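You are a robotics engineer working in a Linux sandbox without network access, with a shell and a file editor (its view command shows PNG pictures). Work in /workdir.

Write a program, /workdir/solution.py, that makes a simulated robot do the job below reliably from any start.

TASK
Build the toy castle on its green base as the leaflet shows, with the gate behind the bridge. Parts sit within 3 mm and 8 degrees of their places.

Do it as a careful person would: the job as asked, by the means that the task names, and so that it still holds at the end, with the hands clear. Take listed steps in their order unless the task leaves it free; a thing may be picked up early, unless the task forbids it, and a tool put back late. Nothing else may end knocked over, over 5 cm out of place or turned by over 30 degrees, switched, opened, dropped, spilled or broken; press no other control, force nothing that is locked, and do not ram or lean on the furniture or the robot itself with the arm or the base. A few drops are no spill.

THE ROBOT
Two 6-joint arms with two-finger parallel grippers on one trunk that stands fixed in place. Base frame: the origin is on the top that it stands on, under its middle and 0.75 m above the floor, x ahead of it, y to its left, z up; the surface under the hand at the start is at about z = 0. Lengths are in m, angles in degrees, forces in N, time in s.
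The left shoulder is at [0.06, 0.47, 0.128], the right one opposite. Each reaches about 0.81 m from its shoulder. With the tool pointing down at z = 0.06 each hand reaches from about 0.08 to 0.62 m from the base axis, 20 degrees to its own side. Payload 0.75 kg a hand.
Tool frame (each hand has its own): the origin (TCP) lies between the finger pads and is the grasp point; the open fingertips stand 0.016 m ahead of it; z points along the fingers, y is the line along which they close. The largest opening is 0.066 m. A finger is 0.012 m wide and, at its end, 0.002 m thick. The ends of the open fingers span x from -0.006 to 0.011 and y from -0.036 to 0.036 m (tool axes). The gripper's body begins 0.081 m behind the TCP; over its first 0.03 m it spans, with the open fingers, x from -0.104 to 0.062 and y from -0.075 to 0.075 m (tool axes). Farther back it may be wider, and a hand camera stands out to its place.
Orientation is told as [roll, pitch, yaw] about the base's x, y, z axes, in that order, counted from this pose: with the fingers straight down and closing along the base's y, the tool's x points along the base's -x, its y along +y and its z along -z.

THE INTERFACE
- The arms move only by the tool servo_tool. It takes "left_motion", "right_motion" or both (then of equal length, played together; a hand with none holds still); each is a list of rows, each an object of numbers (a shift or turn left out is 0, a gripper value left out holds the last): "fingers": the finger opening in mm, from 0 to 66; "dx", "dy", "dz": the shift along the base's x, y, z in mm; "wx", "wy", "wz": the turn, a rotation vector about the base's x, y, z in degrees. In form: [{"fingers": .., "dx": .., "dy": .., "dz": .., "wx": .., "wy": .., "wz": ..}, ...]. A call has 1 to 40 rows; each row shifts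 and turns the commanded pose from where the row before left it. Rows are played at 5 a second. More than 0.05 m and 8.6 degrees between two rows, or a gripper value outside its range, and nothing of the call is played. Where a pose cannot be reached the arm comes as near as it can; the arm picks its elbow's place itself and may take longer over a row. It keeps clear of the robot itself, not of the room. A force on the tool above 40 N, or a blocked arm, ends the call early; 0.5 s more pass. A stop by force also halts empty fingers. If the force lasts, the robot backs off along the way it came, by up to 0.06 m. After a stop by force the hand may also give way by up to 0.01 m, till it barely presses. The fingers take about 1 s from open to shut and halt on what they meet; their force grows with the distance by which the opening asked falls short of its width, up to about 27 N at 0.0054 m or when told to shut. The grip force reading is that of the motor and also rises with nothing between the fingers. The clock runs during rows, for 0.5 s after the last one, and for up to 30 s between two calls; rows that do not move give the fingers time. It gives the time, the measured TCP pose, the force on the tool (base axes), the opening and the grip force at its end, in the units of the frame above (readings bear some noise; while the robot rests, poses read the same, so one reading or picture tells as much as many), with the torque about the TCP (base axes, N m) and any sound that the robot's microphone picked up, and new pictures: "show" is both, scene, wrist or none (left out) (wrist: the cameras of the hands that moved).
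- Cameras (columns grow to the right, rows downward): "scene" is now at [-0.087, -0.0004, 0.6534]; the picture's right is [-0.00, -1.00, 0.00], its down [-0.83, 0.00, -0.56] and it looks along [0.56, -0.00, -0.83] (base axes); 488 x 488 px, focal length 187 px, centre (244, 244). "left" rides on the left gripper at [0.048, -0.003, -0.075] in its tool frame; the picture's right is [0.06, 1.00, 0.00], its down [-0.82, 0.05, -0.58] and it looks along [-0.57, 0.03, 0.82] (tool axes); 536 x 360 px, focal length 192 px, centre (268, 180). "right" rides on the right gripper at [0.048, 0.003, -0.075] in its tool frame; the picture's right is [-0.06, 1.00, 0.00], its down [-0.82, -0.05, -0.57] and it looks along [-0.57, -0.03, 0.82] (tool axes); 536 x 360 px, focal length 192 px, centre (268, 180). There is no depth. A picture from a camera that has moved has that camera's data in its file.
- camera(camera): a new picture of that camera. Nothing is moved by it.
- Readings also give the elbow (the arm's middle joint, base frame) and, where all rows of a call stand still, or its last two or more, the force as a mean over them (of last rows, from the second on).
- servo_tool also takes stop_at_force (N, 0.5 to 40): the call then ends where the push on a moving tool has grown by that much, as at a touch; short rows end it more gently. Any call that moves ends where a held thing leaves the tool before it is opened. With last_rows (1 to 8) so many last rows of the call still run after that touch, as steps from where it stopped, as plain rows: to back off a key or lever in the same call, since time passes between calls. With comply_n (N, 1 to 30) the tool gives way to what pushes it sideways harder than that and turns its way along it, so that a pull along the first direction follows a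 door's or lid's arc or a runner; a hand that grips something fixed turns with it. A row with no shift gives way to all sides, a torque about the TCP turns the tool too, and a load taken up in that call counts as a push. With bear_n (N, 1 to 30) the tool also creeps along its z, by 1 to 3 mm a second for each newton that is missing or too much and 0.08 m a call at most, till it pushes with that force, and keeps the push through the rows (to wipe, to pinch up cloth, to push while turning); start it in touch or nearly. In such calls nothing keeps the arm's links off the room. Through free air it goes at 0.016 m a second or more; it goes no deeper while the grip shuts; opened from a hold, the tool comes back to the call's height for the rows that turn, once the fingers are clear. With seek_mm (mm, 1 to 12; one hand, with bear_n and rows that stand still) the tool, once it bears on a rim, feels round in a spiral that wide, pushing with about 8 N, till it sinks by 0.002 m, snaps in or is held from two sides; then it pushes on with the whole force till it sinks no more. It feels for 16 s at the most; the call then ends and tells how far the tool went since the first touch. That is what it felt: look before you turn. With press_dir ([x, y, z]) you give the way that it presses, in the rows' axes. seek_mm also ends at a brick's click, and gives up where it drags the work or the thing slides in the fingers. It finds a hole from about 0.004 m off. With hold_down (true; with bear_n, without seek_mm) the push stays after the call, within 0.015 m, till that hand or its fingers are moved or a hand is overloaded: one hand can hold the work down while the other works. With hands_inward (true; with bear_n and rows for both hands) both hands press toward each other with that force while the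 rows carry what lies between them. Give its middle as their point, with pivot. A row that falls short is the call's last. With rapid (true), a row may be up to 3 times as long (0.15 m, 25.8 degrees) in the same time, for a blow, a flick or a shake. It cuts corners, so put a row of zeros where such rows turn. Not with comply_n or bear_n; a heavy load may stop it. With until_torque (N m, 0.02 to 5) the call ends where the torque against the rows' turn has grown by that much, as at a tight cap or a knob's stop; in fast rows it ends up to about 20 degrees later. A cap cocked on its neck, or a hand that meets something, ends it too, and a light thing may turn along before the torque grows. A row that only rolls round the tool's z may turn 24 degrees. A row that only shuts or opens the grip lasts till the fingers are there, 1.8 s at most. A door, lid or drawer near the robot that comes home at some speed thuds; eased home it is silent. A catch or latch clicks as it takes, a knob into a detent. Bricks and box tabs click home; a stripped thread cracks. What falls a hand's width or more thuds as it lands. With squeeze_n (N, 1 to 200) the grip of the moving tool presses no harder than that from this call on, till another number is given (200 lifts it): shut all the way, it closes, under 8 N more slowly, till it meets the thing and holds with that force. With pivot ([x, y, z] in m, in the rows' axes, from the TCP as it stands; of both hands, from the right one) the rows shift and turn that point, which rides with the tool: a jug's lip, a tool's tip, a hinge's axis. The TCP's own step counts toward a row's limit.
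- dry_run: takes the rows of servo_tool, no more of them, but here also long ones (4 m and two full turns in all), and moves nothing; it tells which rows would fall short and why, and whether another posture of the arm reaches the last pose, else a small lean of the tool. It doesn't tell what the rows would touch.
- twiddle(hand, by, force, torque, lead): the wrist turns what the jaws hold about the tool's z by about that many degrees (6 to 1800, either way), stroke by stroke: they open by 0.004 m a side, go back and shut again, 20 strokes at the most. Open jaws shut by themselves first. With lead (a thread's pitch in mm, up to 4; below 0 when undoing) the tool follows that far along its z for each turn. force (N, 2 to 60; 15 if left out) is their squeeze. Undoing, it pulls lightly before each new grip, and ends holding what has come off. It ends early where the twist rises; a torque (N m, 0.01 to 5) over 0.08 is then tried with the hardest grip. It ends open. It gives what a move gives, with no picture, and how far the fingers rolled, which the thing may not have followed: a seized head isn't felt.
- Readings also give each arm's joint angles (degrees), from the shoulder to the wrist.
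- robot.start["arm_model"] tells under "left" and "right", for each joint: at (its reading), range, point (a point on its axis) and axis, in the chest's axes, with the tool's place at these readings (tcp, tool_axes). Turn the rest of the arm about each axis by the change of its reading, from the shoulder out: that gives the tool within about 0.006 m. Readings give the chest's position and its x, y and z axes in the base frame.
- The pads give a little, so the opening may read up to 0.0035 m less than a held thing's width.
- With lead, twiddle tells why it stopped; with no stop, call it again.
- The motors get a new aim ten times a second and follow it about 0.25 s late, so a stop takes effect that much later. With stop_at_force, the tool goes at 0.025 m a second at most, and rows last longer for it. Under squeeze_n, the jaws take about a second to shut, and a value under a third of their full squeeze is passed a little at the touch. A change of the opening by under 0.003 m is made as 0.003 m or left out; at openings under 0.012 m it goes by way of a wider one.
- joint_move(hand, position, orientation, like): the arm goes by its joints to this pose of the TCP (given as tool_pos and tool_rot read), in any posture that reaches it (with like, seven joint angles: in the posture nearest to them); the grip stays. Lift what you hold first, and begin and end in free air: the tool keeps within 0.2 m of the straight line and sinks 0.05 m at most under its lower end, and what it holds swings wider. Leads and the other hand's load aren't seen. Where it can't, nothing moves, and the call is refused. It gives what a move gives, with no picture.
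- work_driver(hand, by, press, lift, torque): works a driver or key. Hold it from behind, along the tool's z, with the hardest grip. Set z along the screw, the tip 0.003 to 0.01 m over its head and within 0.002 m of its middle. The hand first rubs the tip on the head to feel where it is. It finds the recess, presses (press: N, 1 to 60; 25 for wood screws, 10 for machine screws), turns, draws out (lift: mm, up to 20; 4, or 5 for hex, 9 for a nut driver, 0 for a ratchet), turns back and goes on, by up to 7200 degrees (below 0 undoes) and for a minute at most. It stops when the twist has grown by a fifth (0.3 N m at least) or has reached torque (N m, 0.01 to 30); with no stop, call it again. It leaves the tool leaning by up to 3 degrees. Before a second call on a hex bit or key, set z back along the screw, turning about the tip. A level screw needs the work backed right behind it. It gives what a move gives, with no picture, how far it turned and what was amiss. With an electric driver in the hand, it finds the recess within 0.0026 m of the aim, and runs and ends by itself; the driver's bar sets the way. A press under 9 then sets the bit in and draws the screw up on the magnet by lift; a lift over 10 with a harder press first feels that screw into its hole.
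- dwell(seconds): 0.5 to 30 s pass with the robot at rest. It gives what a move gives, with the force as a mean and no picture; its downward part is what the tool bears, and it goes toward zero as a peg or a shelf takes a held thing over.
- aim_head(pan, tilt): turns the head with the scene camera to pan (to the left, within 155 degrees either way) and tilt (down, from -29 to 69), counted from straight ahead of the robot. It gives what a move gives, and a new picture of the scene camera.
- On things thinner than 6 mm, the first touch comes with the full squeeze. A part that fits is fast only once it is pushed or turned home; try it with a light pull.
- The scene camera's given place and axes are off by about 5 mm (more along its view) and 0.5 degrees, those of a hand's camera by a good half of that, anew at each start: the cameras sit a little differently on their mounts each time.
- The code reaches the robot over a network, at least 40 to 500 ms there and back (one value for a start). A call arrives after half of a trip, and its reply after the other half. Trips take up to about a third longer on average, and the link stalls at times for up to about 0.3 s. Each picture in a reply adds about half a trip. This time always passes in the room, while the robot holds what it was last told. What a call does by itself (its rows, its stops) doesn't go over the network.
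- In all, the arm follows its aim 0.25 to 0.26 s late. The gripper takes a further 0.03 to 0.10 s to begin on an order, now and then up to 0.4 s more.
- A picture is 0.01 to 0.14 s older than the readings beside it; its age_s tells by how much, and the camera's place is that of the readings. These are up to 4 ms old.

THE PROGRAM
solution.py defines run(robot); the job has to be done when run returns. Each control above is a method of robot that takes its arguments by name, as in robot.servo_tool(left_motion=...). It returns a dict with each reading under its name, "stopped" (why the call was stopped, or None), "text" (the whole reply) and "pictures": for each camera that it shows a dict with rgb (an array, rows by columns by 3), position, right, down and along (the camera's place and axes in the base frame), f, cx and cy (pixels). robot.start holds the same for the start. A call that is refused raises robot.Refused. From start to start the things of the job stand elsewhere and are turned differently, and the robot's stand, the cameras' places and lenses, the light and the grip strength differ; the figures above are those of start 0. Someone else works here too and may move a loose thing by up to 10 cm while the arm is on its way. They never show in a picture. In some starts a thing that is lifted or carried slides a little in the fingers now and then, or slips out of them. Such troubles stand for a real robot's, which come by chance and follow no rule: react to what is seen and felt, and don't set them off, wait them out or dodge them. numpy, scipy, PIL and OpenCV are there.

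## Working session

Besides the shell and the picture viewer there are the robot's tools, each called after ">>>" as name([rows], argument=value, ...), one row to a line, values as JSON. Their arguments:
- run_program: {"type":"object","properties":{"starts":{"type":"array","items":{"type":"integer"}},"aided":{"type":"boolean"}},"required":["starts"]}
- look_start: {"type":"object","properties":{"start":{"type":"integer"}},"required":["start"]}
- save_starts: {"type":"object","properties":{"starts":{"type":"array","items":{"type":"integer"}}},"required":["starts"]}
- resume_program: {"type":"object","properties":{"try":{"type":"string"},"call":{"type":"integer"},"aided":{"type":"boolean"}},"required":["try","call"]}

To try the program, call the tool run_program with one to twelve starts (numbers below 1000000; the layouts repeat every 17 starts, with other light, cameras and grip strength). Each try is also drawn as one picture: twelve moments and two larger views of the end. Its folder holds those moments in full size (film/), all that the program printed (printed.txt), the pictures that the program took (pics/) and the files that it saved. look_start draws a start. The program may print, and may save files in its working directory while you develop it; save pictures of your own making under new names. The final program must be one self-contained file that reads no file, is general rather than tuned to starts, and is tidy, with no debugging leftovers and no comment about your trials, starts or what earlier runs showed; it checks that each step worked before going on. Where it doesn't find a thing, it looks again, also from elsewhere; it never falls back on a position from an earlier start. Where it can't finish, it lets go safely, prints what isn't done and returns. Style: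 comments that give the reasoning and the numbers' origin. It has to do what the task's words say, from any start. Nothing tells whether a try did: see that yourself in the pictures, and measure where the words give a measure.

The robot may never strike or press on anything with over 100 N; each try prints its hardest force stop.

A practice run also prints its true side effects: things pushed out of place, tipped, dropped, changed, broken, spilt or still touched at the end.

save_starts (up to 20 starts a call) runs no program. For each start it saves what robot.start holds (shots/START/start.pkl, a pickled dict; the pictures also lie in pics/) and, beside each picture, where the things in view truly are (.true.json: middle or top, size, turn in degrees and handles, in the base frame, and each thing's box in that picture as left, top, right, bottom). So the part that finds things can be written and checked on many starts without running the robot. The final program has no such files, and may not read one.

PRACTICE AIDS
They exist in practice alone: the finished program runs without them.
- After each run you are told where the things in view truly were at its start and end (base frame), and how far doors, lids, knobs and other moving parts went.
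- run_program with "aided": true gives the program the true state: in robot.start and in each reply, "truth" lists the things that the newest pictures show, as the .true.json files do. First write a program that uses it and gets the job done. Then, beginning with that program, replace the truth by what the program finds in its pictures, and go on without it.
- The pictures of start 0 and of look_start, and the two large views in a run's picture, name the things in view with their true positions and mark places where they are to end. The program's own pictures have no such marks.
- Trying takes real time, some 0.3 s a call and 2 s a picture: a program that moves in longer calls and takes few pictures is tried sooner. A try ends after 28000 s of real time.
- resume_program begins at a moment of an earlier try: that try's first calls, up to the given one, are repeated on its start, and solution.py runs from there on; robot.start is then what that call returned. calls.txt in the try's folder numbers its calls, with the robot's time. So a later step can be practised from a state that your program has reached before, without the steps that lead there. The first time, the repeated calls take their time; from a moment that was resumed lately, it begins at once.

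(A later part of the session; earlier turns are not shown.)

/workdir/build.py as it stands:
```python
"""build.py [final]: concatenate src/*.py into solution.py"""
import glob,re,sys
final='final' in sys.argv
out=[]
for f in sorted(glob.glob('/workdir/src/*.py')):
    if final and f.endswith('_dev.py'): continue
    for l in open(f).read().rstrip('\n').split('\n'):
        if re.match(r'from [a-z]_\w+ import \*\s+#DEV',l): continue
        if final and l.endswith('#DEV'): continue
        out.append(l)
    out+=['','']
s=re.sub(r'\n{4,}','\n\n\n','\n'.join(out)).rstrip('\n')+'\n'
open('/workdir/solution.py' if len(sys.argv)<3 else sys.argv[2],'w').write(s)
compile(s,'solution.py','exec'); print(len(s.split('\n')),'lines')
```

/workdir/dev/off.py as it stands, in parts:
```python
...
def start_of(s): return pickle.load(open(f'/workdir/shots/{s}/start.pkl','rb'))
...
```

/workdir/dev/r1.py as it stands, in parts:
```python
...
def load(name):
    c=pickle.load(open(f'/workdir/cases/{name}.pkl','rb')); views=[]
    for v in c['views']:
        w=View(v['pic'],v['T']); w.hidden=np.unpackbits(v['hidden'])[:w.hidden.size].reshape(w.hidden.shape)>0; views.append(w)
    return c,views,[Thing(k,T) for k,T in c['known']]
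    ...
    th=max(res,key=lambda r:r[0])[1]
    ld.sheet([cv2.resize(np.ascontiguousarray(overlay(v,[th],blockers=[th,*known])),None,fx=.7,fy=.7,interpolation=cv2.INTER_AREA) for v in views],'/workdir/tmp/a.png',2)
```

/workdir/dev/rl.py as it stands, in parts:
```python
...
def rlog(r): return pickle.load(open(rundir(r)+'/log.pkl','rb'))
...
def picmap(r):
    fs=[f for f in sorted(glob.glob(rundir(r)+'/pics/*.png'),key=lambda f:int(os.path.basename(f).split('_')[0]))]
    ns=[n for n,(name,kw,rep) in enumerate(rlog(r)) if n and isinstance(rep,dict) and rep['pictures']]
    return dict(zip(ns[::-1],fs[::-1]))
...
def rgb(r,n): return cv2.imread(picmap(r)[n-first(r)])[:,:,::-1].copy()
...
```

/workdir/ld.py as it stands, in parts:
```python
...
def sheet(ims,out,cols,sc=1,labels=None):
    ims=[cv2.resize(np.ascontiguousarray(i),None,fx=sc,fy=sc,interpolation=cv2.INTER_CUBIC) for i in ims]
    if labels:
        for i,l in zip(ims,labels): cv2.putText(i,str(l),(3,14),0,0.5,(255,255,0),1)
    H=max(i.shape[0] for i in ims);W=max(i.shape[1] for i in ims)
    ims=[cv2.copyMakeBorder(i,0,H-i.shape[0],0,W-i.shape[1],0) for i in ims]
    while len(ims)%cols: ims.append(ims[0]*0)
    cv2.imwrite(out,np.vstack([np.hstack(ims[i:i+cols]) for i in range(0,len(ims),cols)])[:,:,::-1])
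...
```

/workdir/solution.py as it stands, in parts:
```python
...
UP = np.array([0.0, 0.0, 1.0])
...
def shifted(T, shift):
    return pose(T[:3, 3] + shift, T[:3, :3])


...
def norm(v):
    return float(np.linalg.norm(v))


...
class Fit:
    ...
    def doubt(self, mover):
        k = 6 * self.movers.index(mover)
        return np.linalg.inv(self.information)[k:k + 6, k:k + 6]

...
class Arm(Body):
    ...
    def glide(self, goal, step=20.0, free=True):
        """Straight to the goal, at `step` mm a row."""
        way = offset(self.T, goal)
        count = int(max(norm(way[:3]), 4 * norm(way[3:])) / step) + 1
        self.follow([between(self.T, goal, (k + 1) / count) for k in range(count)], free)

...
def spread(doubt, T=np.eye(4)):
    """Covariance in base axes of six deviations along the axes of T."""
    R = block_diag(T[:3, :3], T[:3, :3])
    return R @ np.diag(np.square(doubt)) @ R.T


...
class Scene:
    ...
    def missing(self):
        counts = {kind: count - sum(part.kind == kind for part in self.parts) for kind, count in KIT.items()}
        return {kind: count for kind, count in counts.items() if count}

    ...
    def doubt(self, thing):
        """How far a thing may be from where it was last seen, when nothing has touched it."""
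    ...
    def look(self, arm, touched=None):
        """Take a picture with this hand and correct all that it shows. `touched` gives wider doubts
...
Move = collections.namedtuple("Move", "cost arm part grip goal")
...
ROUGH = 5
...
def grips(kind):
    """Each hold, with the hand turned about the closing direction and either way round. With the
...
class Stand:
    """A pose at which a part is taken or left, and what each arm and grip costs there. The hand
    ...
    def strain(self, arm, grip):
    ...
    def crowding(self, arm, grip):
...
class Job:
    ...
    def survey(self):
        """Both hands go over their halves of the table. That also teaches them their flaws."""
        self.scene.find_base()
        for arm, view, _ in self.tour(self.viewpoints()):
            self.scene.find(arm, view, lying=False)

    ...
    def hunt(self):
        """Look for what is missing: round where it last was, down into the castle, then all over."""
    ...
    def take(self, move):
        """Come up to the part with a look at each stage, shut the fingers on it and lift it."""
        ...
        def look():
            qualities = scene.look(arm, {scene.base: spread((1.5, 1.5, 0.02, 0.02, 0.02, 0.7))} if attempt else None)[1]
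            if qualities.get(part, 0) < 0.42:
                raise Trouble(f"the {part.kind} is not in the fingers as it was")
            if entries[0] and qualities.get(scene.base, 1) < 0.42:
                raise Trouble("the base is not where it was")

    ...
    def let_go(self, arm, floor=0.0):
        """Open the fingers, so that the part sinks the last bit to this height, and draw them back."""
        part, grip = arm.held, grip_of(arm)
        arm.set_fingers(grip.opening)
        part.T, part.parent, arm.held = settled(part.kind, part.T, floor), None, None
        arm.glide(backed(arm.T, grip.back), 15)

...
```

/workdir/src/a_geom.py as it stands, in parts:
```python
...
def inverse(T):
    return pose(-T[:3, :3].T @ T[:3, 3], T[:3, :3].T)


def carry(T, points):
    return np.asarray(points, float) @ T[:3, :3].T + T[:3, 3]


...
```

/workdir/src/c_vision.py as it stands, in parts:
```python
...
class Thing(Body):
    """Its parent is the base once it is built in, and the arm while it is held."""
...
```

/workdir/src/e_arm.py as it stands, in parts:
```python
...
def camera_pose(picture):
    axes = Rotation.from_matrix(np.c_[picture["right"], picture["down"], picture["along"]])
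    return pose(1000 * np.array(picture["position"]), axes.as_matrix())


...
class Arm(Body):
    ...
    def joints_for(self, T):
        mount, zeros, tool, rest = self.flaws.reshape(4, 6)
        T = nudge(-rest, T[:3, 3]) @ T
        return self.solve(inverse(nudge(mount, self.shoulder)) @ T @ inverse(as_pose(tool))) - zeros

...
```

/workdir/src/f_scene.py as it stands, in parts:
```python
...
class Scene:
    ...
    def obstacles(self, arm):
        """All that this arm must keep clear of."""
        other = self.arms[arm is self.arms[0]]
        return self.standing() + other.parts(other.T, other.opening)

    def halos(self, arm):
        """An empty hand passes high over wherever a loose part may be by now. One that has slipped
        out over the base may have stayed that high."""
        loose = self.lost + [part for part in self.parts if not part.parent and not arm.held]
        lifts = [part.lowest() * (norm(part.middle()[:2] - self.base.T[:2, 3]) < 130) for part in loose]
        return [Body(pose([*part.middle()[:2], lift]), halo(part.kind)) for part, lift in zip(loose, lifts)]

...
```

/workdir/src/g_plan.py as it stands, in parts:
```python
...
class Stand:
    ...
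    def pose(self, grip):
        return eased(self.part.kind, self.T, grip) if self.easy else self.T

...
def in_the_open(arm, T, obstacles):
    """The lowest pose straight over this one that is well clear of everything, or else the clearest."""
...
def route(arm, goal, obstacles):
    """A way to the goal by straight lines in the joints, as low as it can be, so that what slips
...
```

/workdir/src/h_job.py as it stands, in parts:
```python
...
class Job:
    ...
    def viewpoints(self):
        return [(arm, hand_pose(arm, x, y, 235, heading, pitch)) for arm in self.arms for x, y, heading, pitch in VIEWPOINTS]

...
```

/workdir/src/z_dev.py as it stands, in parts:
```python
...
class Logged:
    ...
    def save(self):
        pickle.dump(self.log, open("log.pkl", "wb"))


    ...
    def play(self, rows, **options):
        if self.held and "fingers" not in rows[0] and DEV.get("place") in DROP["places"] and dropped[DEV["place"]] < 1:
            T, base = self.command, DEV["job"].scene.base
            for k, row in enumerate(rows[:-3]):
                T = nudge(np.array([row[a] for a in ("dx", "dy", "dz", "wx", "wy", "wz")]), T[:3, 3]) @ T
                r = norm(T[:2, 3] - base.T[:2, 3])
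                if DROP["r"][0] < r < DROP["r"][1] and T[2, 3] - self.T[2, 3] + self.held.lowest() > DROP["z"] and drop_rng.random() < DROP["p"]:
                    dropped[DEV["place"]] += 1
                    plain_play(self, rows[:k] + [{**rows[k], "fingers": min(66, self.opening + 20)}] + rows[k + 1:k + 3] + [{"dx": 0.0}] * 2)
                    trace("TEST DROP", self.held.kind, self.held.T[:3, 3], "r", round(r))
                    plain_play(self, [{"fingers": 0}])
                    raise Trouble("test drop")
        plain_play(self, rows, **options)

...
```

```bash
cd /workdir; sed -i 's/T, base = self.command, DEV/T, base = self.T, DEV/' src/z_dev.py; mv drop.txt drop.off; cat > dev/x_roof.py <<'E'


def run(robot):
    global SQUEEZE
    robot = Logged(robot); job = Job(robot); scene = job.scene; job.survey(); arm = job.arms[1]
    for w, pitch, SQUEEZE in TESTS:
        try:
            part = min((p for p in scene.parts if p.kind == "roof"), key=lambda p: norm(p.T[:2, 3] - [320, -212]))
            st = Stand(scene, part, part.T)
            gs = [g for g in grips("roof") if g.width == w and g.cost < ROUGH and abs(np.degrees(np.arcsin(-(part.T @ g.T)[2, 0])) - pitch) < 2]
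            g = min(gs, key=lambda g: st.strain(arm, g) + st.crowding(arm, g))
            job.take(Move(0, arm, part, g, None)); a = arm.opening
            arm.play([{"dx": 0.0}] * 15)
            print(w, pitch, SQUEEZE, "held", a, arm.opening, arm.squeeze)
            arm.glide(shifted(arm.T, -29 * UP), 10); job.let_go(arm); scene.look(arm, {part: 9 * scene.doubt(part)})
        except Trouble as t:
            print(w, pitch, SQUEEZE, "TROUBLE", str(t)[:60], arm.opening)
            if arm.held:
                job.let_go(arm); scene.look(arm, {part: spread((10, 10, .02, .02, .02, 10))})
            if scene.missing(): job.hunt()
    robot.save()
E
python build.py; cat dev/x_roof.py >> solution.py; echo "TESTS=[(37,30,20),(45,30,20),(53,30,20),(37,15,20),(45,15,20),(45,0,20),(37,30,10),(37,30,5),(37,30,200),(45,45,20),(45,22.5,20),(37,30,20)]" >> solution.py
```

```text
2232 lines
```

>>> run_program(starts=[11], aided=true)

```text
start 11: the program ran to its end; ended at 380 s after 244 calls; force stops 0; side effects: none; picture: runs/021_start11/film.png
truly, at the start (base frame, m): castle base middle [0.352, 0.013, 0.013], turned -90.0 degrees; grey tower middle [0.164, 0.116, 0.035], turned -65.0 degrees; cream turret middle [0.291, 0.215, 0.035], turned -61.0 degrees; brown roof middle [0.318, -0.212, 0.05], turned -55.0 degrees; grey tower middle [0.174, 0.275, 0.035], turned 50.0 degrees; cream turret middle [0.334, 0.316, 0.035], turned -103.0 degrees; brown roof middle [0.323, -0.332, 0.05], turned -60.0 degrees; grey tower middle [0.251, 0.438, 0.035], turned 147.0 degrees; cream turret middle [0.367, 0.421, 0.035], turned -79.0 degrees; brown roof middle [0.43, -0.465, 0.05], turned -32.0 degrees; beige gate middle [0.127, -0.137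, 0.029], turned -56.0 degrees; grey battlement middle [0.224, -0.242, 0.029], turned -72.0 degrees; grey battlement middle [0.176, -0.357, 0.029], turned -68.0 degrees; white keep middle [0.419, 0.219, 0.07], turned -108.0 degrees; red flag middle [0.518, 0.254, 0.035], turned -63.0 degrees; brown bridge middle [0.466, -0.183, 0.009], turned -117.0 degrees
truly, at the end (base frame, m): castle base middle [0.352, 0.013, 0.013], turned -90.0 degrees; grey tower middle [0.164, 0.116, 0.035], turned -65.0 degrees; cream turret middle [0.291, 0.215, 0.035], turned -61.0 degrees; brown roof middle [0.308, -0.226, 0.05], turned -79.0 degrees; grey tower middle [0.174, 0.275, 0.035], turned 50.0 degrees; cream turret middle [0.334, 0.316, 0.035], turned -103.0 degrees; brown roof middle [0.323, -0.332, 0.05], turned -60.0 degrees; grey tower middle [0.251, 0.438, 0.035], turned 147.0 degrees; cream turret middle [0.367, 0.421, 0.035], turned -79.0 degrees; brown roof middle [0.43, -0.465, 0.05], turned -32.0 degrees; beige gate middle [0.127, -0.137, 0.029], turned -56.0 degrees; grey battlement middle [0.224, -0.242, 0.029], turned -72.0 degrees; grey battlement middle [0.176, -0.357, 0.029], turned -68.0 degrees; white keep middle [0.419, 0.219, 0.07], turned -108.0 degrees; brown bridge middle [0.466, -0.183, 0.009], turned -117.0 degrees; leaflet middle [0.626, -0.022, 0.133], turned -91.0 degrees
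37 30 20 TROUBLE stopped in row 5 (right hand): the held thing left the tool; 0.0
45 30 20 held 44.1 44.1 19.3
53 30 20 held 50.5 50.5 18.1
37 15 20 TROUBLE stopped in row 4 (right hand): the held thing left the tool; 15.6
45 15 20 held 27.400000000000002 21.7 17.4
45 0 20 TROUBLE stopped in row 8 (right hand): the held thing left the tool; 27.400000000000002
37 30 10 held 35.0 35.0 9.5
37 30 5 held 34.6 34.6 7.8
37 30 200 held 34.6 34.2 32.6
45 45 20 held 44.1 44.1 19.6
45 22.5 20 held 44.1 44.1 17.9
37 30 20 TROUBLE stopped in row 6 (right hand): the held thing left the tool; 5.7
```

```bash
cd /workdir; python - <<'E'
s=open('dev/x_roof.py').read()
s=s.replace('''            job.take(Move(0, arm, part, g, None)); a = arm.opening
            arm.play([{"dx": 0.0}] * 15)
            print(w, pitch, SQUEEZE, "held", a, arm.opening, arm.squeeze)''','''            job.take(Move(0, arm, part, g, None)); a = arm.opening
            arm.play([{"dx": 0.0}] * 5)
            RES.setdefault((w, pitch, SQUEEZE), []).append(round(w - arm.opening, 1))''')
s=s.replace('''            print(w, pitch, SQUEEZE, "TROUBLE", str(t)[:60], arm.opening)''','''            RES.setdefault((w, pitch, SQUEEZE), []).append("X" if "left the" in str(t) else "?")''')
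s=s.replace("    robot.save()","    robot.save()\n    for k in sorted(RES): print(k, *RES[k])\nRES = {}")
open('dev/x_roof.py','w').write(s)
E
python build.py; cat dev/x_roof.py >> solution.py; echo "TESTS=[(w,p,s) for _ in range(2) for p in (7.5,30) for w in (37,45,53) for s in (6,12,20,200)]" >> solution.py
```

```text
2232 lines
```

>>> run_program(starts=[11,9], aided=true)

```text
start 11: the program ran to its end; ended at 1205 s after 868 calls; force stops 7, the hardest at 52 N; side effects: none; picture: runs/022_start11/film.png
truly, at the start (base frame, m): castle base middle [0.352, 0.013, 0.013], turned -90.0 degrees; grey tower middle [0.164, 0.116, 0.035], turned -65.0 degrees; cream turret middle [0.291, 0.215, 0.035], turned -61.0 degrees; brown roof middle [0.318, -0.212, 0.05], turned -55.0 degrees; grey tower middle [0.174, 0.275, 0.035], turned 50.0 degrees; cream turret middle [0.334, 0.316, 0.035], turned -103.0 degrees; brown roof middle [0.323, -0.332, 0.05], turned -60.0 degrees; grey tower middle [0.251, 0.438, 0.035], turned 147.0 degrees; cream turret middle [0.367, 0.421, 0.035], turned -79.0 degrees; brown roof middle [0.43, -0.465, 0.05], turned -32.0 degrees; beige gate middle [0.127, -0.137, 0.029], turned -56.0 degrees; grey battlement middle [0.224, -0.242, 0.029], turned -72.0 degrees; grey battlement middle [0.176, -0.357, 0.029], turned -68.0 degrees; white keep middle [0.419, 0.219, 0.07], turned -108.0 degrees; red flag middle [0.518, 0.254, 0.035], turned -63.0 degrees; brown bridge middle [0.466, -0.183, 0.009], turned -117.0 degrees
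truly, at the end (base frame, m): castle base middle [0.352, 0.013, 0.013], turned -90.0 degrees; grey tower middle [0.164, 0.116, 0.035], turned -65.0 degrees; cream turret middle [0.291, 0.215, 0.035], turned -61.0 degrees; brown roof middle [0.379, -0.208, 0.05], turned -57.0 degrees; grey tower middle [0.174, 0.275, 0.035], turned 50.0 degrees; cream turret middle [0.334, 0.316, 0.035], turned -103.0 degrees; brown roof middle [0.323, -0.332, 0.05], turned -60.0 degrees; grey tower middle [0.251, 0.438, 0.035], turned 147.0 degrees; cream turret middle [0.367, 0.421, 0.035], turned -79.0 degrees; brown roof middle [0.43, -0.465, 0.05], turned -32.0 degrees; beige gate middle [0.127, -0.137, 0.029], turned -56.0 degrees; grey battlement middle [0.224, -0.242, 0.029], turned -72.0 degrees; grey battlement middle [0.176, -0.357, 0.029], turned -68.0 degrees; white keep middle [0.419, 0.219, 0.07], turned -108.0 degrees; red flag middle [0.518, 0.254, 0.035], turned -63.0 degrees; brown bridge middle [0.466, -0.183, 0.009], turned -117.0 degrees
(37, 7.5, 6) 2.8 2.8
(37, 7.5, 12) 2.4 2.0
(37, 7.5, 20) 3.2 3.6
(37, 7.5, 200) 22.9 ? 24.5 ?
(37, 30, 6) 0.5 0.9
(37, 30, 12) 1.3 2.0
(37, 30, 20) X X
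(37, 30, 200) 23.3 ? 1.7
(45, 7.5, 6) 2.4 2.1
(45, 7.5, 12) 3.6 2.8
(45, 7.5, 20) 4.0 3.6
(45, 7.5, 200) 23.7 ? 23.7 ?
(45, 30, 6) 1.7 0.9
(45, 30, 12) 0.9 0.2
(45, 30, 20) X 2.1
(45, 30, 200) 1.7 0.9
(53, 7.5, 6) 2.8 1.3
(53, 7.5, 12) 2.5 2.8
(53, 7.5, 20) 2.8 2.8
(53, 7.5, 200) X 24.5 ?
(53, 30, 6) 1.7 2.1
(53, 30, 12) 0.9 0.9
(53, 30, 20) 2.8 1.3
(53, 30, 200) 24.9 ? 0.9

start 9: the program crashed; ended at 22 s after 22 calls; force stops 0; side effects: none; picture: runs/022_start9/film.png
truly, at the start (base frame, m): castle base middle [0.319, 0.014, 0.013], turned -92.0 degrees; grey tower middle [0.255, 0.225, 0.035], turned -98.0 degrees; cream turret middle [0.339, 0.217, 0.035], turned -91.0 degrees; brown roof middle [0.331, -0.221, 0.05], turned -72.0 degrees; grey tower middle [0.125, 0.278, 0.035], turned 3.0 degrees; cream turret middle [0.351, 0.305, 0.035], turned -77.0 degrees; brown roof middle [0.323, -0.332, 0.05], turned -60.0 degrees; grey tower middle [0.234, 0.387, 0.035], turned 151.0 degrees; cream turret middle [0.472, 0.398, 0.035], turned -95.0 degrees; brown roof middle [0.298, -0.451, 0.05], turned -66.0 degrees; beige gate middle [0.185, -0.178, 0.029], turned -93.0 degrees; grey battlement middle [0.153, -0.287, 0.029], turned -58.0 degrees; grey battlement middle [0.195, -0.433, 0.029], turned -77.0 degrees; white keep middle [0.432, 0.217, 0.07], turned -88.0 degrees; red flag middle [0.519, 0.265, 0.035], turned -96.0 degrees; brown bridge middle [0.431, -0.184, 0.009], turned -96.0 degrees
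truly, at the end (base frame, m): castle base middle [0.319, 0.014, 0.013], turned -92.0 degrees; grey tower middle [0.255, 0.225, 0.035], turned -98.0 degrees; cream turret middle [0.339, 0.217, 0.035], turned -91.0 degrees; brown roof middle [0.331, -0.221, 0.05], turned -72.0 degrees; grey tower middle [0.125, 0.278, 0.035], turned 3.0 degrees; cream turret middle [0.351, 0.305, 0.035], turned -77.0 degrees; brown roof middle [0.323, -0.332, 0.05], turned -60.0 degrees; grey tower middle [0.234, 0.387, 0.035], turned 151.0 degrees; cream turret middle [0.472, 0.398, 0.035], turned -95.0 degrees; brown roof middle [0.298, -0.451, 0.05], turned -66.0 degrees; beige gate middle [0.185, -0.178, 0.029], turned -93.0 degrees; grey battlement middle [0.153, -0.287, 0.029], turned -58.0 degrees; grey battlement middle [0.195, -0.433, 0.029], turned -77.0 degrees; white keep middle [0.432, 0.217, 0.07], turned -88.0 degrees; red flag middle [0.519, 0.265, 0.035], turned -96.0 degrees; brown bridge middle [0.431, -0.184, 0.009], turned -96.0 degrees
A viewpoint is left out: stopped in row 21 (left hand): the arm was blocked; the commanded pose is now the measured one.
A viewpoint is left out: the left arm would meet the robot.
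A viewpoint is left out: the left arm would meet the robot.
A viewpoint is left out: the left arm would meet the robot.
A viewpoint is left out: the left arm would meet the robot.
A viewpoint is left out: the left arm would meet the robot.
A viewpoint is left out: the left arm would meet the robot.
A viewpoint is left out: the left arm would meet the robot.
A viewpoint is left out: the left arm would meet the robot.
A viewpoint is left out: the left arm would meet the robot.
A viewpoint is left out: the left arm would meet the robot.
A viewpoint is left out: the left arm would meet the robot.
A viewpoint is left out: the left arm would meet the robot.
A viewpoint is left out: the left arm would meet the robot.
Traceback (most recent call last):
  File "solution.py", line 2239, in run
    part = min((p for p in scene.parts if p.kind == "roof"), key=lambda p: norm(p.T[:2, 3] - [320, -212]))
ValueError: min() iterable argument is empty
```

```bash
cd /workdir; cat runs/022_start9/trace.txt | cut -c1-200 | head; head -12 runs/022_start9/calls.txt; python - <<'E'
import pickle,numpy as np
np.set_printoptions(precision=1,suppress=True,linewidth=160)
import glob
print(glob.glob('runs/022_start9/*'))
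E
```

```text
   0    0.0 mount left [ 49.49   0.26 -76.16] [np.float64(0.95), np.float64(0.93)]
   0    0.0 mount right [ 44.35   4.51 -76.07] [np.float64(0.93), np.float64(0.88)]
   4    9.1 base [319.11  16.62  -0.01] -2.614658234157449 leaflet None
1 0.3 s camera
2 3.3 s aim_head
3 6.2 s aim_head
4 9.1 s aim_head
5 10.8 s dry_run
6 13.6 s servo_tool
7 14.5 s joint_move
8 14.6 s dry_run
9 20.0 s servo_tool
10 20.1 s dry_run
11 20.3 s dry_run
12 20.5 s dry_run
['runs/022_start9/film', 'runs/022_start9/calls.txt', 'runs/022_start9/solution.py', 'runs/022_start9/trace.txt', 'runs/022_start9/printed.txt', 'runs/022_start9/pics', 'runs/022_start9/film.png']
```

View /workdir/runs/022_start9/film.png

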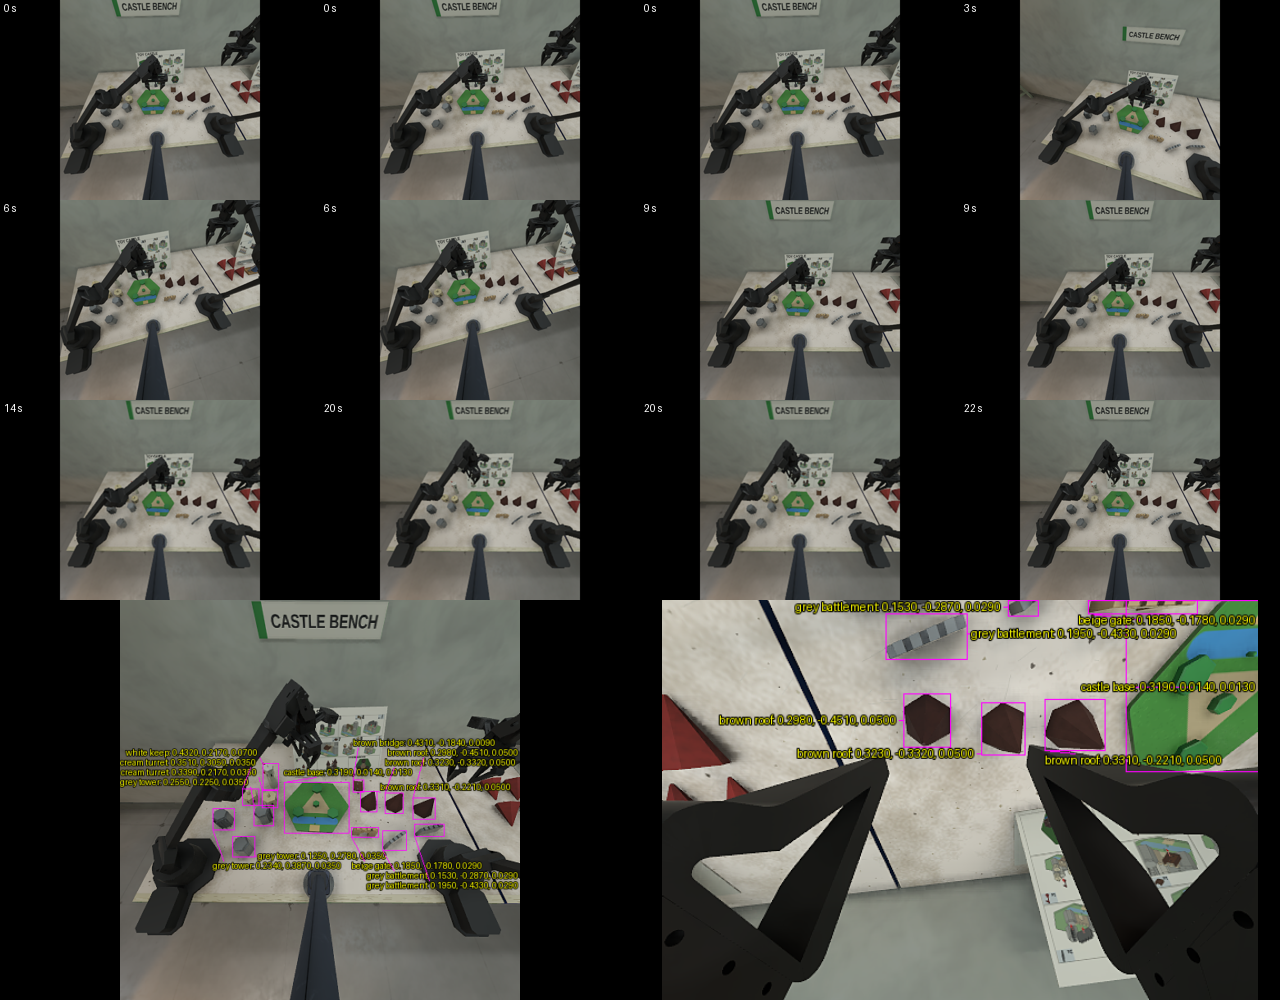

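```bash
cd /workdir/dev; cat > q11.py <<'E'
from off import *
class R:
    start=start_of(9)
    class Refused(Exception): pass
print({k:v for k,v in R.start.items() if 'left' in k})
job=Job(R); S=job.scene; S.base=Thing('base',pose((319,16.6,0),yaw=-2.6))
arm,T=job.viewpoints()[0]
print(arm.q, arm.joints_for(T))
ob=S.obstacles(arm)+S.halos(arm)
print(in_the_open(arm,arm.T,ob)[:3,3],in_the_open(arm,T,ob)[:3,3])
for P in route(arm,in_the_open(arm,T,ob),ob): print(arm.joints_for(P),P[:3,3])
E
python q11.py; for s in $(seq 0 16); do python - <<E
import pickle
s=pickle.load(open('/workdir/shots/$s/start.pkl','rb')); print($s,s['left_tool_pos'],s['left_tool_rot'],s['left_joint angles'],'|',s['right_tool_pos'],s['right_tool_rot'],s['right_joint angles'])
E
done
```

```text
{'left_tool_pos': [0.2884, -0.0112, 0.2106], 'left_tool_rot': [0.9, 0.4, -0.2], 'left_ft_force': [0.3, 1.2, -0.2], 'left_wrist_torque': [-0.07, -0.01, 0.03], 'left_grip_width': 0.0659, 'left_gripper_force': 0.2, 'left_joint angles': [64.6, 49.7, 0.0, 13.8, 0.0, 117.5, 64.3], 'left_elbow': [0.1749, 0.2278, 0.2772]}
   0 mount left [ 49.49   0.26 -76.16] [np.float64(0.95), np.float64(0.93)]
   0 mount right [ 44.35   4.51 -76.07] [np.float64(0.93), np.float64(0.88)]
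[-64.62  62.21   0.     0.03 118.78 -64.4 ] [-55.99  18.75  68.52  -0.7   82.75   4.04]
[288.38 -11.15 210.57] [300. 110. 235.]
[-64.14  59.79   3.81  -0.01 116.78 -60.6 ] [291.93  -8.55 215.33]
[-63.66  57.38   7.61  -0.05 114.77 -56.8 ] [295.18  -5.37 219.75]
[-63.18  54.96  11.42  -0.09 112.77 -52.99] [298.11  -1.62 223.84]
[-62.7   52.55  15.23  -0.13 110.77 -49.19] [300.7    2.69 227.56]
[-62.22  50.14  19.03  -0.17 108.77 -45.39] [302.97   7.53 230.91]
[-61.74  47.72  22.84  -0.21 106.77 -41.59] [304.89  12.89 233.87]
[-61.26  45.31  26.65  -0.25 104.77 -37.79] [306.46  18.75 236.42]
[-60.78  42.89  30.45  -0.29 102.77 -33.98] [307.68  25.08 238.57]
[-60.3   40.48  34.26  -0.33 100.76 -30.18] [308.54  31.88 240.28]
[-59.82  38.07  38.07  -0.38  98.76 -26.38] [309.04  39.11 241.56]
[-59.34  35.65  41.87  -0.42  96.76 -22.58] [309.18  46.76 242.4 ]
[-58.87  33.24  45.68  -0.46  94.76 -18.77] [308.95  54.8  242.77]
[-58.39  30.82  49.49  -0.5   92.76 -14.97] [308.36  63.21 242.68]
[-57.91  28.41  53.3   -0.54  90.76 -11.17] [307.41  71.96 242.12]
[-57.43  25.99  57.1   -0.58  88.75  -7.37] [306.09  81.05 241.08]
[-56.95  23.58  60.91  -0.62  86.75  -3.56] [304.42  90.43 239.54]
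[-56.47  21.17  64.72  -0.66  84.75   0.24] [302.38 100.09 237.52]
[-55.99  18.75  68.52  -0.7   82.75   4.04] [300. 110. 235.]
0 [0.3963, 0.47, 0.2459] [0.1, 0.8, 0.1] [0.1, -3.8, 0.0, 91.1, -0.1, 93.6, 0.1] | [0.3145, -0.3902, 0.2514] [-0.4, 0.6, -0.2] [17.5, -16.9, 0.0, 103.3, -0.1, 94.3, 17.7]
1 [0.3961, 0.4695, 0.2722] [0.2, 0.9, -0.1] [0.2, -3.3, 0.0, 85.4, -0.2, 98.8, 0.0] | [0.3265, -0.4887, 0.2785] [-0.1, 0.7, 0.0] [-3.9, -16.3, 0.0, 97.6, -0.2, 99.5, -3.9]
2 [0.2888, -0.0071, 0.2107] [0.9, 0.4, -0.3] [64.4, 45.0, 0.0, 23.0, 0.0, 113.0, 64.1] | [0.2986, -0.4079, 0.2709] [-0.3, 0.7, 0.0] [14.7, -20.3, 0.0, 102.5, -0.1, 98.5, 14.6]
3 [0.3952, 0.4695, 0.2032] [0.1, 0.8, 0.0] [0.2, -3.8, 0.0, 99.2, -0.1, 85.4, 0.1] | [0.3478, -0.4457, 0.3161] [-0.2, 0.7, 0.1] [4.9, -10.7, 0.0, 84.9, -0.1, 106.6, 4.7]
4 [0.3961, 0.4698, 0.2407] [0.1, 0.8, 0.0] [0.1, -3.9, 0.0, 92.2, -0.1, 92.5, 0.1] | [0.3735, -0.4558, 0.2466] [-0.1, 0.7, 0.0] [2.7, -8.1, 0.0, 95.6, -0.1, 93.2, 2.6]
5 [0.2884, -0.0075, 0.2103] [0.9, 0.4, -0.2] [64.4, 45.2, 0.0, 22.8, 0.0, 113.1, 64.2] | [0.3144, -0.3264, 0.283] [-0.5, 0.6, 0.2] [29.5, -11.5, 0.0, 92.2, -0.1, 100.1, 29.3]
6 [0.2876, -0.0115, 0.2106] [0.9, 0.4, -0.2] [64.7, 49.8, 0.0, 13.6, 0.0, 117.6, 64.4] | [0.3165, -0.4155, 0.3011] [-0.2, 0.4, 0.1] [12.1, -16.6, 0.0, 93.4, -0.1, 103.6, 11.9]
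7 [0.3963, 0.4712, 0.2683] [0.0, 0.7, 0.1] [-0.2, -3.4, 0.0, 86.4, 0.0, 97.9, -0.1] | [0.3082, -0.4725, 0.2734] [0.1, 0.7, 0.0] [-0.7, -19.9, 0.0, 101.7, 0.1, 99.0, -0.7]
8 [0.3952, 0.4706, 0.2029] [0.2, 0.9, -0.1] [0.0, -3.8, 0.0, 99.3, -0.2, 85.4, -0.1] | [0.3259, -0.412, 0.3365] [-0.2, 0.7, 0.0] [12.4, -12.6, 0.0, 82.6, -0.1, 110.8, 12.3]
9 [0.2884, -0.0112, 0.2106] [0.9, 0.4, -0.2] [64.6, 49.7, 0.0, 13.8, 0.0, 117.5, 64.3] | [0.3437, -0.4635, 0.3359] [-0.2, 0.7, 0.0] [1.4, -10.5, 0.0, 80.7, -0.2, 110.6, 1.3]
10 [0.3952, 0.4704, 0.2033] [0.1, 0.8, -0.2] [0.1, -3.8, 0.0, 99.2, -0.1, 85.4, -0.2] | [0.296, -0.3721, 0.3172] [-0.4, 0.7, 0.0] [22.5, -16.8, 0.0, 90.5, -0.1, 107.1, 22.5]
11 [0.3951, 0.4703, 0.2034] [0.1, 0.8, -0.3] [0.1, -3.8, 0.0, 99.2, -0.2, 85.5, -0.2] | [0.2982, -0.3333, 0.3217] [-0.4, 0.6, 0.1] [29.9, -13.0, 0.0, 86.0, 0.0, 107.8, 29.8]
12 [0.2885, -0.0109, 0.2107] [0.8, 0.4, -0.2] [64.6, 48.9, 0.0, 15.5, 0.1, 116.5, 64.3] | [0.3118, -0.3398, 0.2487] [-0.3, 0.6, 0.1] [27.3, -13.8, 0.0, 101.0, 0.0, 93.6, 27.2]
13 [0.2885, -0.0004, 0.2106] [0.8, 0.4, -0.3] [64.1, 40.8, 0.0, 30.8, 0.0, 109.3, 63.8] | [0.3616, -0.4265, 0.2777] [-0.2, 0.7, 0.0] [8.3, -9.3, 0.0, 90.9, -0.1, 99.1, 8.2]
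14 [0.2879, -0.0061, 0.2103] [1.0, 0.5, -0.3] [64.4, 44.2, 0.0, 24.6, 0.0, 112.3, 64.0] | [0.2996, -0.4579, 0.3382] [-0.1, 0.7, 0.1] [2.9, -18.4, 0.0, 87.6, -0.1, 111.6, 2.8]
15 [0.395, 0.4693, 0.2032] [0.1, 0.9, -0.3] [0.2, -3.8, 0.0, 99.3, -0.1, 85.5, -0.2] | [0.289, -0.3028, 0.3337] [-0.5, 0.5, 0.1] [36.2, -10.7, 0.0, 81.3, 0.0, 110.1, 36.0]
16 [0.3962, 0.4706, 0.2673] [-0.1, 0.9, 0.0] [-0.2, -3.4, 0.0, 86.5, 0.1, 97.8, -0.2] | [0.4107, -0.4274, 0.2729] [-0.3, 0.8, 0.0] [7.0, 0.0, 0.0, 81.5, -0.2, 99.4, 7.0]
```

```bash
cd /workdir; python - <<'E'
import pickle
for r in ['015_start9','016_start6','019_start12','019_start14','012_start2']:
    L=pickle.load(open(f'runs/{r}/log.pkl','rb')); print(r)
    for nm,kw,rep in L[:7]:
        if isinstance(rep,str): print('  ',nm,'REFUSED',rep[:200])
        elif 'left_joint angles' in rep: print('  ',nm,kw.get('hand') or [k for k in kw],rep['left_tool_pos'],rep['left_joint angles'],rep.get('stopped'))
print(L[0][2]['arm_model']['left'])
E
```

```text
015_start9
   start [] [0.2884, -0.0112, 0.2106] [64.6, 49.7, 0.0, 13.8, 0.0, 117.5, 64.3] None
   joint_move left [0.2883, -0.0109, 0.212] [64.6, 50.3, 0.0, 12.4, 0.0, 118.2, 64.3] None
   joint_move right [0.2883, -0.0109, 0.2122] [64.6, 50.3, 0.0, 12.4, 0.0, 118.2, 64.3] None
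   servo_tool ['left_motion'] [0.2498, 0.4187, 0.2703] [14.9, -30.2, 0.0, 110.0, 0.2, 99.9, 14.8] None
   joint_move left [0.2499, 0.4189, 0.2703] [14.9, -30.2, 0.0, 110.0, 0.2, 99.9, 14.8] None
016_start6
   start [] [0.2876, -0.0115, 0.2106] [64.7, 49.8, 0.0, 13.6, 0.0, 117.6, 64.4] None
   joint_move left [0.2875, -0.0109, 0.2142] [64.7, 50.1, 0.0, 12.2, 0.0, 118.3, 64.4] None
   joint_move right [0.2875, -0.0109, 0.2144] [64.7, 50.1, 0.0, 12.2, 0.0, 118.3, 64.4] None
   servo_tool ['left_motion'] [0.251, 0.4189, 0.2705] [14.9, -30.1, 0.0, 109.9, 0.1, 99.8, 14.7] None
   joint_move left [0.2508, 0.4192, 0.2706] [14.9, -30.1, 0.0, 109.9, 0.0, 99.9, 14.7] None
019_start12
   start [] [0.2885, -0.0109, 0.2107] [64.6, 48.9, 0.0, 15.5, 0.1, 116.5, 64.3] None
   joint_move left [0.2887, -0.0126, 0.2077] [64.6, 50.6, 0.0, 12.6, 0.2, 117.8, 64.3] None
   joint_move right [0.2878, -0.0106, 0.2181] [64.6, 48.0, 0.0, 15.6, 0.2, 116.3, 64.3] None
   servo_tool ['left_motion'] [0.2514, 0.4201, 0.271] [14.8, -30.0, 0.0, 109.8, -0.1, 100.0, 14.8] None
   joint_move left [0.2514, 0.42, 0.2711] [14.8, -30.0, 0.0, 109.8, -0.1, 100.0, 14.8] None
019_start14
   start [] [0.2879, -0.0061, 0.2103] [64.4, 44.2, 0.0, 24.6, 0.0, 112.3, 64.0] None
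   joint_move left [0.2879, -0.0064, 0.2145] [64.4, 44.4, 0.0, 23.3, 0.1, 112.9, 64.1] None
   joint_move right [0.288, -0.0067, 0.2105] [64.4, 44.5, 0.0, 24.1, 0.1, 112.4, 64.0] None
   servo_tool ['left_motion'] [0.2502, 0.4209, 0.2723] [14.4, -30.3, 0.0, 109.7, 0.1, 100.2, 14.4] None
   joint_move left [0.2498, 0.4207, 0.2723] [14.5, -30.2, 0.0, 109.7, 0.1, 100.3, 14.5] None
012_start2
   start [] [0.2888, -0.0071, 0.2107] [64.4, 45.0, 0.0, 23.0, 0.0, 113.0, 64.1] None
   joint_move left [0.2882, -0.0066, 0.2153] [64.4, 44.9, 0.0, 22.2, 0.1, 113.4, 64.1] None
   joint_move right [0.2882, -0.0066, 0.2153] [64.4, 44.9, 0.0, 22.2, 0.1, 113.4, 64.1] None
   servo_tool ['left_motion'] [0.2497, 0.4184, 0.2725] [15.3, -30.3, 0.0, 109.7, -0.1, 100.1, 15.2] None
   joint_move left [0.2497, 0.4184, 0.2725] [15.3, -30.3, 0.0, 109.7, -0.1, 100.1, 15.2] None
   servo_tool ['right_motion'] [0.2498, 0.4184, 0.2727] [15.3, -30.3, 0.0, 109.7, -0.1, 100.1, 15.2] None
{'at': [64.38, 45.0, 0.0, 23.01, 0.02, 112.99, 64.09], 'range': [[-175.0, 175.0], [-104.0, 70.0], [0.0, 0.0], [2.0, 178.0], [-175.0, 175.0], [-105.0, 126.0], [-175.0, 175.0]], 'point': [[0.06, 0.47, -0.048], [0.06, 0.47, 0.0], [0.06, 0.47, 0.0], [0.1699, 0.2408, 0.1701], [0.2501, 0.0736, 0.245], [0.2902, -0.0101, 0.2824], [0.2894, -0.0084, 0.1777]], 'axis': [[0.0, 0.0, -1.0], [0.9017, 0.4324, 0.0], [0.0, 0.0, 0.0], [0.9017, 0.4324, 0.0], [-0.401, 0.8361, -0.3744], [0.9017, 0.4323, -0.0004], [0.0079, -0.0155, 0.9998]], 'slides': [False, False, False, False, False, False, False], 'tcp': [0.2887, -0.007, 0.0827], 'tool_axes': [[-1.0, 0.0044, 0.0071], [0.0045, 0.9999, 0.0155], [-0.0071, 0.0155, -0.9999]]}
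```

```bash
cd /workdir; awk '$1>=96 && $1<=101 || $1>=190 && $1<=195 || $1>=214 && $1<=219 || $1>=300 && $1<=358' runs/020_start16/trace.txt | cut -c1-230 | grep -v -E "settle"; awk '$1>=291 && $1<=296' runs/020_start11/trace.txt | cut -c1-230
```

```text
  96  167.6 MOVE tower lean 0>0 start pitch [22.5   0.01] w 52.1 left direct cost 1.0 from [173.06 320.89  -0.  ] to [417.41  15.1   11.95] pitch [22.47 -0.  ] grip cost 0
 101  174.3  look left moved [ 0.91  0.23  0.11  0.08 -0.11  0.02] towe:0.81/435 towe:0.91/1184 towe:0.67/913
 101  174.3   tint 0.764974365234375
 101  174.3 TROUBLE things are not where they were, near the tower
 190  320.4 MOVE tower lean 0>0 start pitch [15.  0.] w 52.1 left direct cost 0.9 from [174.02 321.47   0.  ] to [285.27 -52.92  12.02] pitch [15.02  0.02] grip cost 0
 195  328.7  look left moved [ 1.11 -0.91 -0.17 -0.01 -0.13 -0.05] towe:0.88/1195 towe:0.64/897
 195  328.7   tint 0.8783585611979167
 195  328.7 TROUBLE things are not where they were, near the tower
 214  357.6 MOVE tower lean 0>0 start pitch [ 7.51 -0.  ] w 52.1 left direct cost 2.4 from [174.17 321.05   0.  ] to [285.16 -52.77  12.02] pitch [7.52 0.02] grip cost 0
 219  364.4  look left moved [ 0.27 -1.26 -0.08  0.06  0.03  0.19] base:0.77/563(6.0 9.7 -0.0 | 0.5) towe:0.75/135 towe:0.86/310 turr:0.70/201 turr:0.74/245 towe:0.53/725
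 219  364.4   tint 0.8745784505208334
 219  364.4 TROUBLE things are not where they were, near the tower
 300  477.2  look left moved [-0.24 -0.39  0.06  0.03 -0.05  0.01] base:0.81/386(5.5 9.8 -0.0 | 0.5) towe:0.57/122 turr:0.70/145 turr:0.74/409 turr:0.85/398 towe:0.71/117 towe:0.79/207(5.0 10.1 0.2 | 1.9)
 303  481.4  look left moved [-0.01  1.86  0.65 -0.1   0.15 -0.27] base:0.84/701(5.6 9.6 -0.0 | 0.2) flag:0.82/72 gate:0.84/544 turr:0.70/190 towe:0.66/133 towe:0.64/279(4.6 11.0 0.6 | 1.0)
 306  488.0  look left moved [ 0.41  0.44 -0.27 -0.06  0.04  0.2 ] base:0.85/550(5.5 9.0 -0.0 | 0.2) keep:0.74/661 flag:0.75/161 turr:0.79/267 towe:0.67/104 towe:0.67/206(4.9 10.3 -0.0 | 1.1)
 306  488.0    study tower q 0.69 ev 229 tint 0.75 at [263.53 162.74  35.02] up [-0.  0.  1.] low 0.0 True False
 306  488.0    study tower q 0.69 ev 232 tint 0.75 at [263.54 162.77  35.02] up [-0.  0.  1.] low 0.0 True False
 306  488.0    study tower q 0.69 ev 232 tint 0.75 at [263.54 162.77  35.02] up [-0.  0.  1.] low 0.0 True False
 306  488.0    study tower q 0.69 ev 231 tint 0.75 at [263.54 162.75  35.02] up [-0.  0.  1.] low 0.0 True False
 306  488.0    study tower q 0.68 ev 230 tint 0.75 at [263.54 162.78  35.02] up [-0.  0.  1.] low 0.0 True False
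 306  488.0    study tower q 0.63 ev 131 tint 0.77 at [263.46 162.49  27.99] up [-0.06  0.   -1.  ] low -8.2 False False
 306  488.0    study tower q 0.69 ev 222 tint 0.75 at [263.52 162.74  35.02] up [-0.  0.  1.] low 0.0 True False
 306  488.0   STUDY tower 35 [229, 232, 232, 231, 230, 131, 222] at [263.54 162.77  35.02] up [-0.  0.  1.] low 0.0
 312  508.8  look right moved [ 0.71 -0.05 -0.25  0.02  0.07  0.14] base:0.85/712(5.6 9.9 -0.0 | 0.3) keep:0.61/265 gate:0.78/200 towe:0.63/167 turr:0.62/150 brid:0.77/349 roof:1.00/72 towe:0.54/306 towe:0.48/77
 312  508.8   recheck tower [263.79 162.69   0.02] 0.48 -> 0.00 tint 0.47 [0. 0. 0. 0. 0. 0.]
 318  518.3  look left moved [-0.36  0.13 -0.12  0.05 -0.01 -0.05] base:0.87/799(5.6 10.5 -0.0 | 0.4) keep:0.67/373 flag:0.81/157 gate:0.74/116 towe:0.69/207 turr:0.93/182 towe:0.65/133 towe:0.47/251
 318  518.3   recheck tower [263.8  162.56   0.02] 0.47 -> 0.00 tint 0.85 [0. 0. 0. 0. 0. 0.]
 318  518.3   sits tower [ 0.82 -0.6  -0.01  0.02 -0.02  0.25] (6.2 9.2 0.1 | 0.7) (5.6 10.5 -0.0 | 0.4)
 318  518.3   sits tower [ 0.3  -0.43 -0.   -0.01 -0.03 -0.61] (6.1 10.9 -0.1 | -0.2) (5.6 10.5 -0.0 | 0.4)
 321  523.3 MOVE tower lean 0>0 start pitch [15.  0.] w 52.1 left detour cost 0.3 from [263.8  162.56   0.02] to [230. 200.   0.] pitch [15. -0.] grip cost 0
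 326  530.0  look left moved [-0.05  0.63  0.16  0.09  0.    0.07] base:0.76/925(5.7 10.7 -0.0 | 0.3) gate:0.77/174 towe:0.88/437 towe:0.47/660
 326  530.0   recheck tower [264.23 161.83   0.02] 0.47 -> 0.82 tint 0.78 [-1.3   3.18  0.04 -0.05  0.01  0.22]
 326  530.0   tint 0.7791715494791667
 328  532.6  look left moved [ 0.69 -0.28  0.26 -0.07 -0.1  -0.2 ] base:0.72/701(5.5 10.6 -0.0 | 0.7) gate:0.76/217 towe:0.76/109 towe:0.83/928
 328  532.6   tint 0.7305916341145834
 330  535.9  grasp error [-0.36  0.1   0.06  0.25  0.29  0.15] (5.1 10.5 0.1 | -59.3)
 331  537.4  closed 58.0 52.1 18.4
 333  540.6 TROUBLE the fingers have not shut on the tower as they should
 339  550.6 base [331.49  19.13  -0.01] -2.5626562966223108 (5.5 10.1 -0.0 | 0.4)
 342  555.0  look right moved [ 0.05 -0.5   0.01  0.09  0.02  0.07] base:0.84/737(5.4 9.9 -0.0 | 0.4) keep:0.54/268 flag:0.43/40 gate:0.77/197 towe:0.64/158 turr:0.64/169 brid:0.75/314 towe:0.48/287 towe:0.63/99
 342  555.0   recheck flag [437.01 221.11  -0.  ] 0.43 -> 0.00 tint 0.70 [0. 0. 0. 0. 0. 0.]
 348  564.5  look left moved [-0.62  0.34 -0.05 -0.03  0.12  0.  ] base:0.89/786(5.5 10.6 -0.0 | 0.4) keep:0.66/359 flag:0.82/150 gate:0.85/122 towe:0.63/209 turr:0.93/188 towe:0.67/146 towe:0.45/249
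 348  564.5   recheck tower [262.05 163.34   0.06] 0.45 -> 0.00 tint 0.83 [0. 0. 0. 0. 0. 0.]
 348  564.5   sits tower [ 0.78 -0.84 -0.    0.02 -0.02  0.19] (6.0 9.1 0.1 | 0.6) (5.5 10.6 -0.0 | 0.4)
 348  564.5   sits tower [ 0.47 -0.56 -0.   -0.01 -0.03 -0.22] (6.2 10.9 -0.0 | 0.2) (5.5 10.6 -0.0 | 0.4)
 351  569.2 MOVE tower lean 0>0 start pitch [14.96  0.01] w 52.1 left detour cost 0.3 from [262.05 163.34   0.06] to [230. 200.   0.] pitch [15. -0.] grip cost 0
 356  577.0  look left moved [ 0.65  0.17  0.29 -0.09  0.06  0.06] base:0.90/818(5.5 10.8 -0.0 | 0.4) flag:0.79/53 towe:0.82/183 turr:0.79/308 turr:0.78/285 turr:0.72/253 towe:0.37/899
 356  577.0  look left moved [ 0.65  0.14  0.24 -0.08  0.05  0.05] base:0.89/821(5.5 10.8 -0.0 | 0.4) flag:0.72/54 towe:0.81/183 turr:0.80/299 turr:0.78/283 turr:0.73/253
 356  577.0   recheck tower [262.05 163.34   0.06] 0.37 -> 0.63 tint 0.88 [-1.24  2.95  0.02 -0.01 -0.01 -0.19]
 356  577.0   tint 0.8795654296875
 358  579.6  look left moved [ 0.   -0.3   0.02  0.13 -0.04  0.04] base:0.86/743(5.1 10.7 0.0 | 0.1) turr:0.74/356 turr:0.81/383 turr:0.82/276 towe:0.62/1369
 358  579.6   tint 0.8503106648489933
 358  579.6 TROUBLE the left arm cannot reach that far
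 291  505.0 MOVE tower lean 91>0 start pitch [ 43.81 -30.22] w 52.1 left detour cost 10.4 from [235.87 167.79  25.85] to [190. 220.   0.] pitch [-37.5  -0. ] grip cost 0
 296  518.9  look left moved [-0.08 -1.13 -0.78  0.04 -0.41  0.08] base:0.86/521(-4.4 1.7 0.0 | -0.0) keep:0.80/258 turr:0.67/268 turr:0.81/357 turr:0.82/367 towe:0.85/710
 296  518.9 TROUBLE things are not where they were, near the tower
```

```bash
cd /workdir/dev; cat > v2.py <<'E'
"""raw crops round a point: v2.py RUN x y z half call call ..."""
from off import *
from rl import *
r=sys.argv[1]; p=np.array(list(map(float,sys.argv[2:5]))); h=int(sys.argv[5]); ims=[]
for c in map(int,sys.argv[6:]):
    pic=list(rlog(r)[c][2]['pictures'].values())[0]; im=rgb(r,c); T=camera_pose(pic); l=carry(inverse(T),p); u,v=(np.array([pic['cx'],pic['cy']])+pic['f']*l[:2]/l[2]).astype(int)
    hh=int(h*pic['f']/l[2]); im=np.pad(im,((300,300),(300,300),(0,0)))[v+300-hh:v+300+hh,u+300-hh:u+300+hh]
    im=(255*(im/255)**0.7).astype('u1'); im=cv2.resize(im,(400,400),interpolation=cv2.INTER_CUBIC)[::-1,::-1].copy(); cv2.putText(im,str(c),(5,20),0,0.7,(255,0,0),2); ims.append(im)
ld.sheet(ims,'/workdir/tmp/a.png',4)
E
python v2.py 020_start16 258 153 35 70 297 300 303 306 326 328 356 358
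```

```text
(no output)
```

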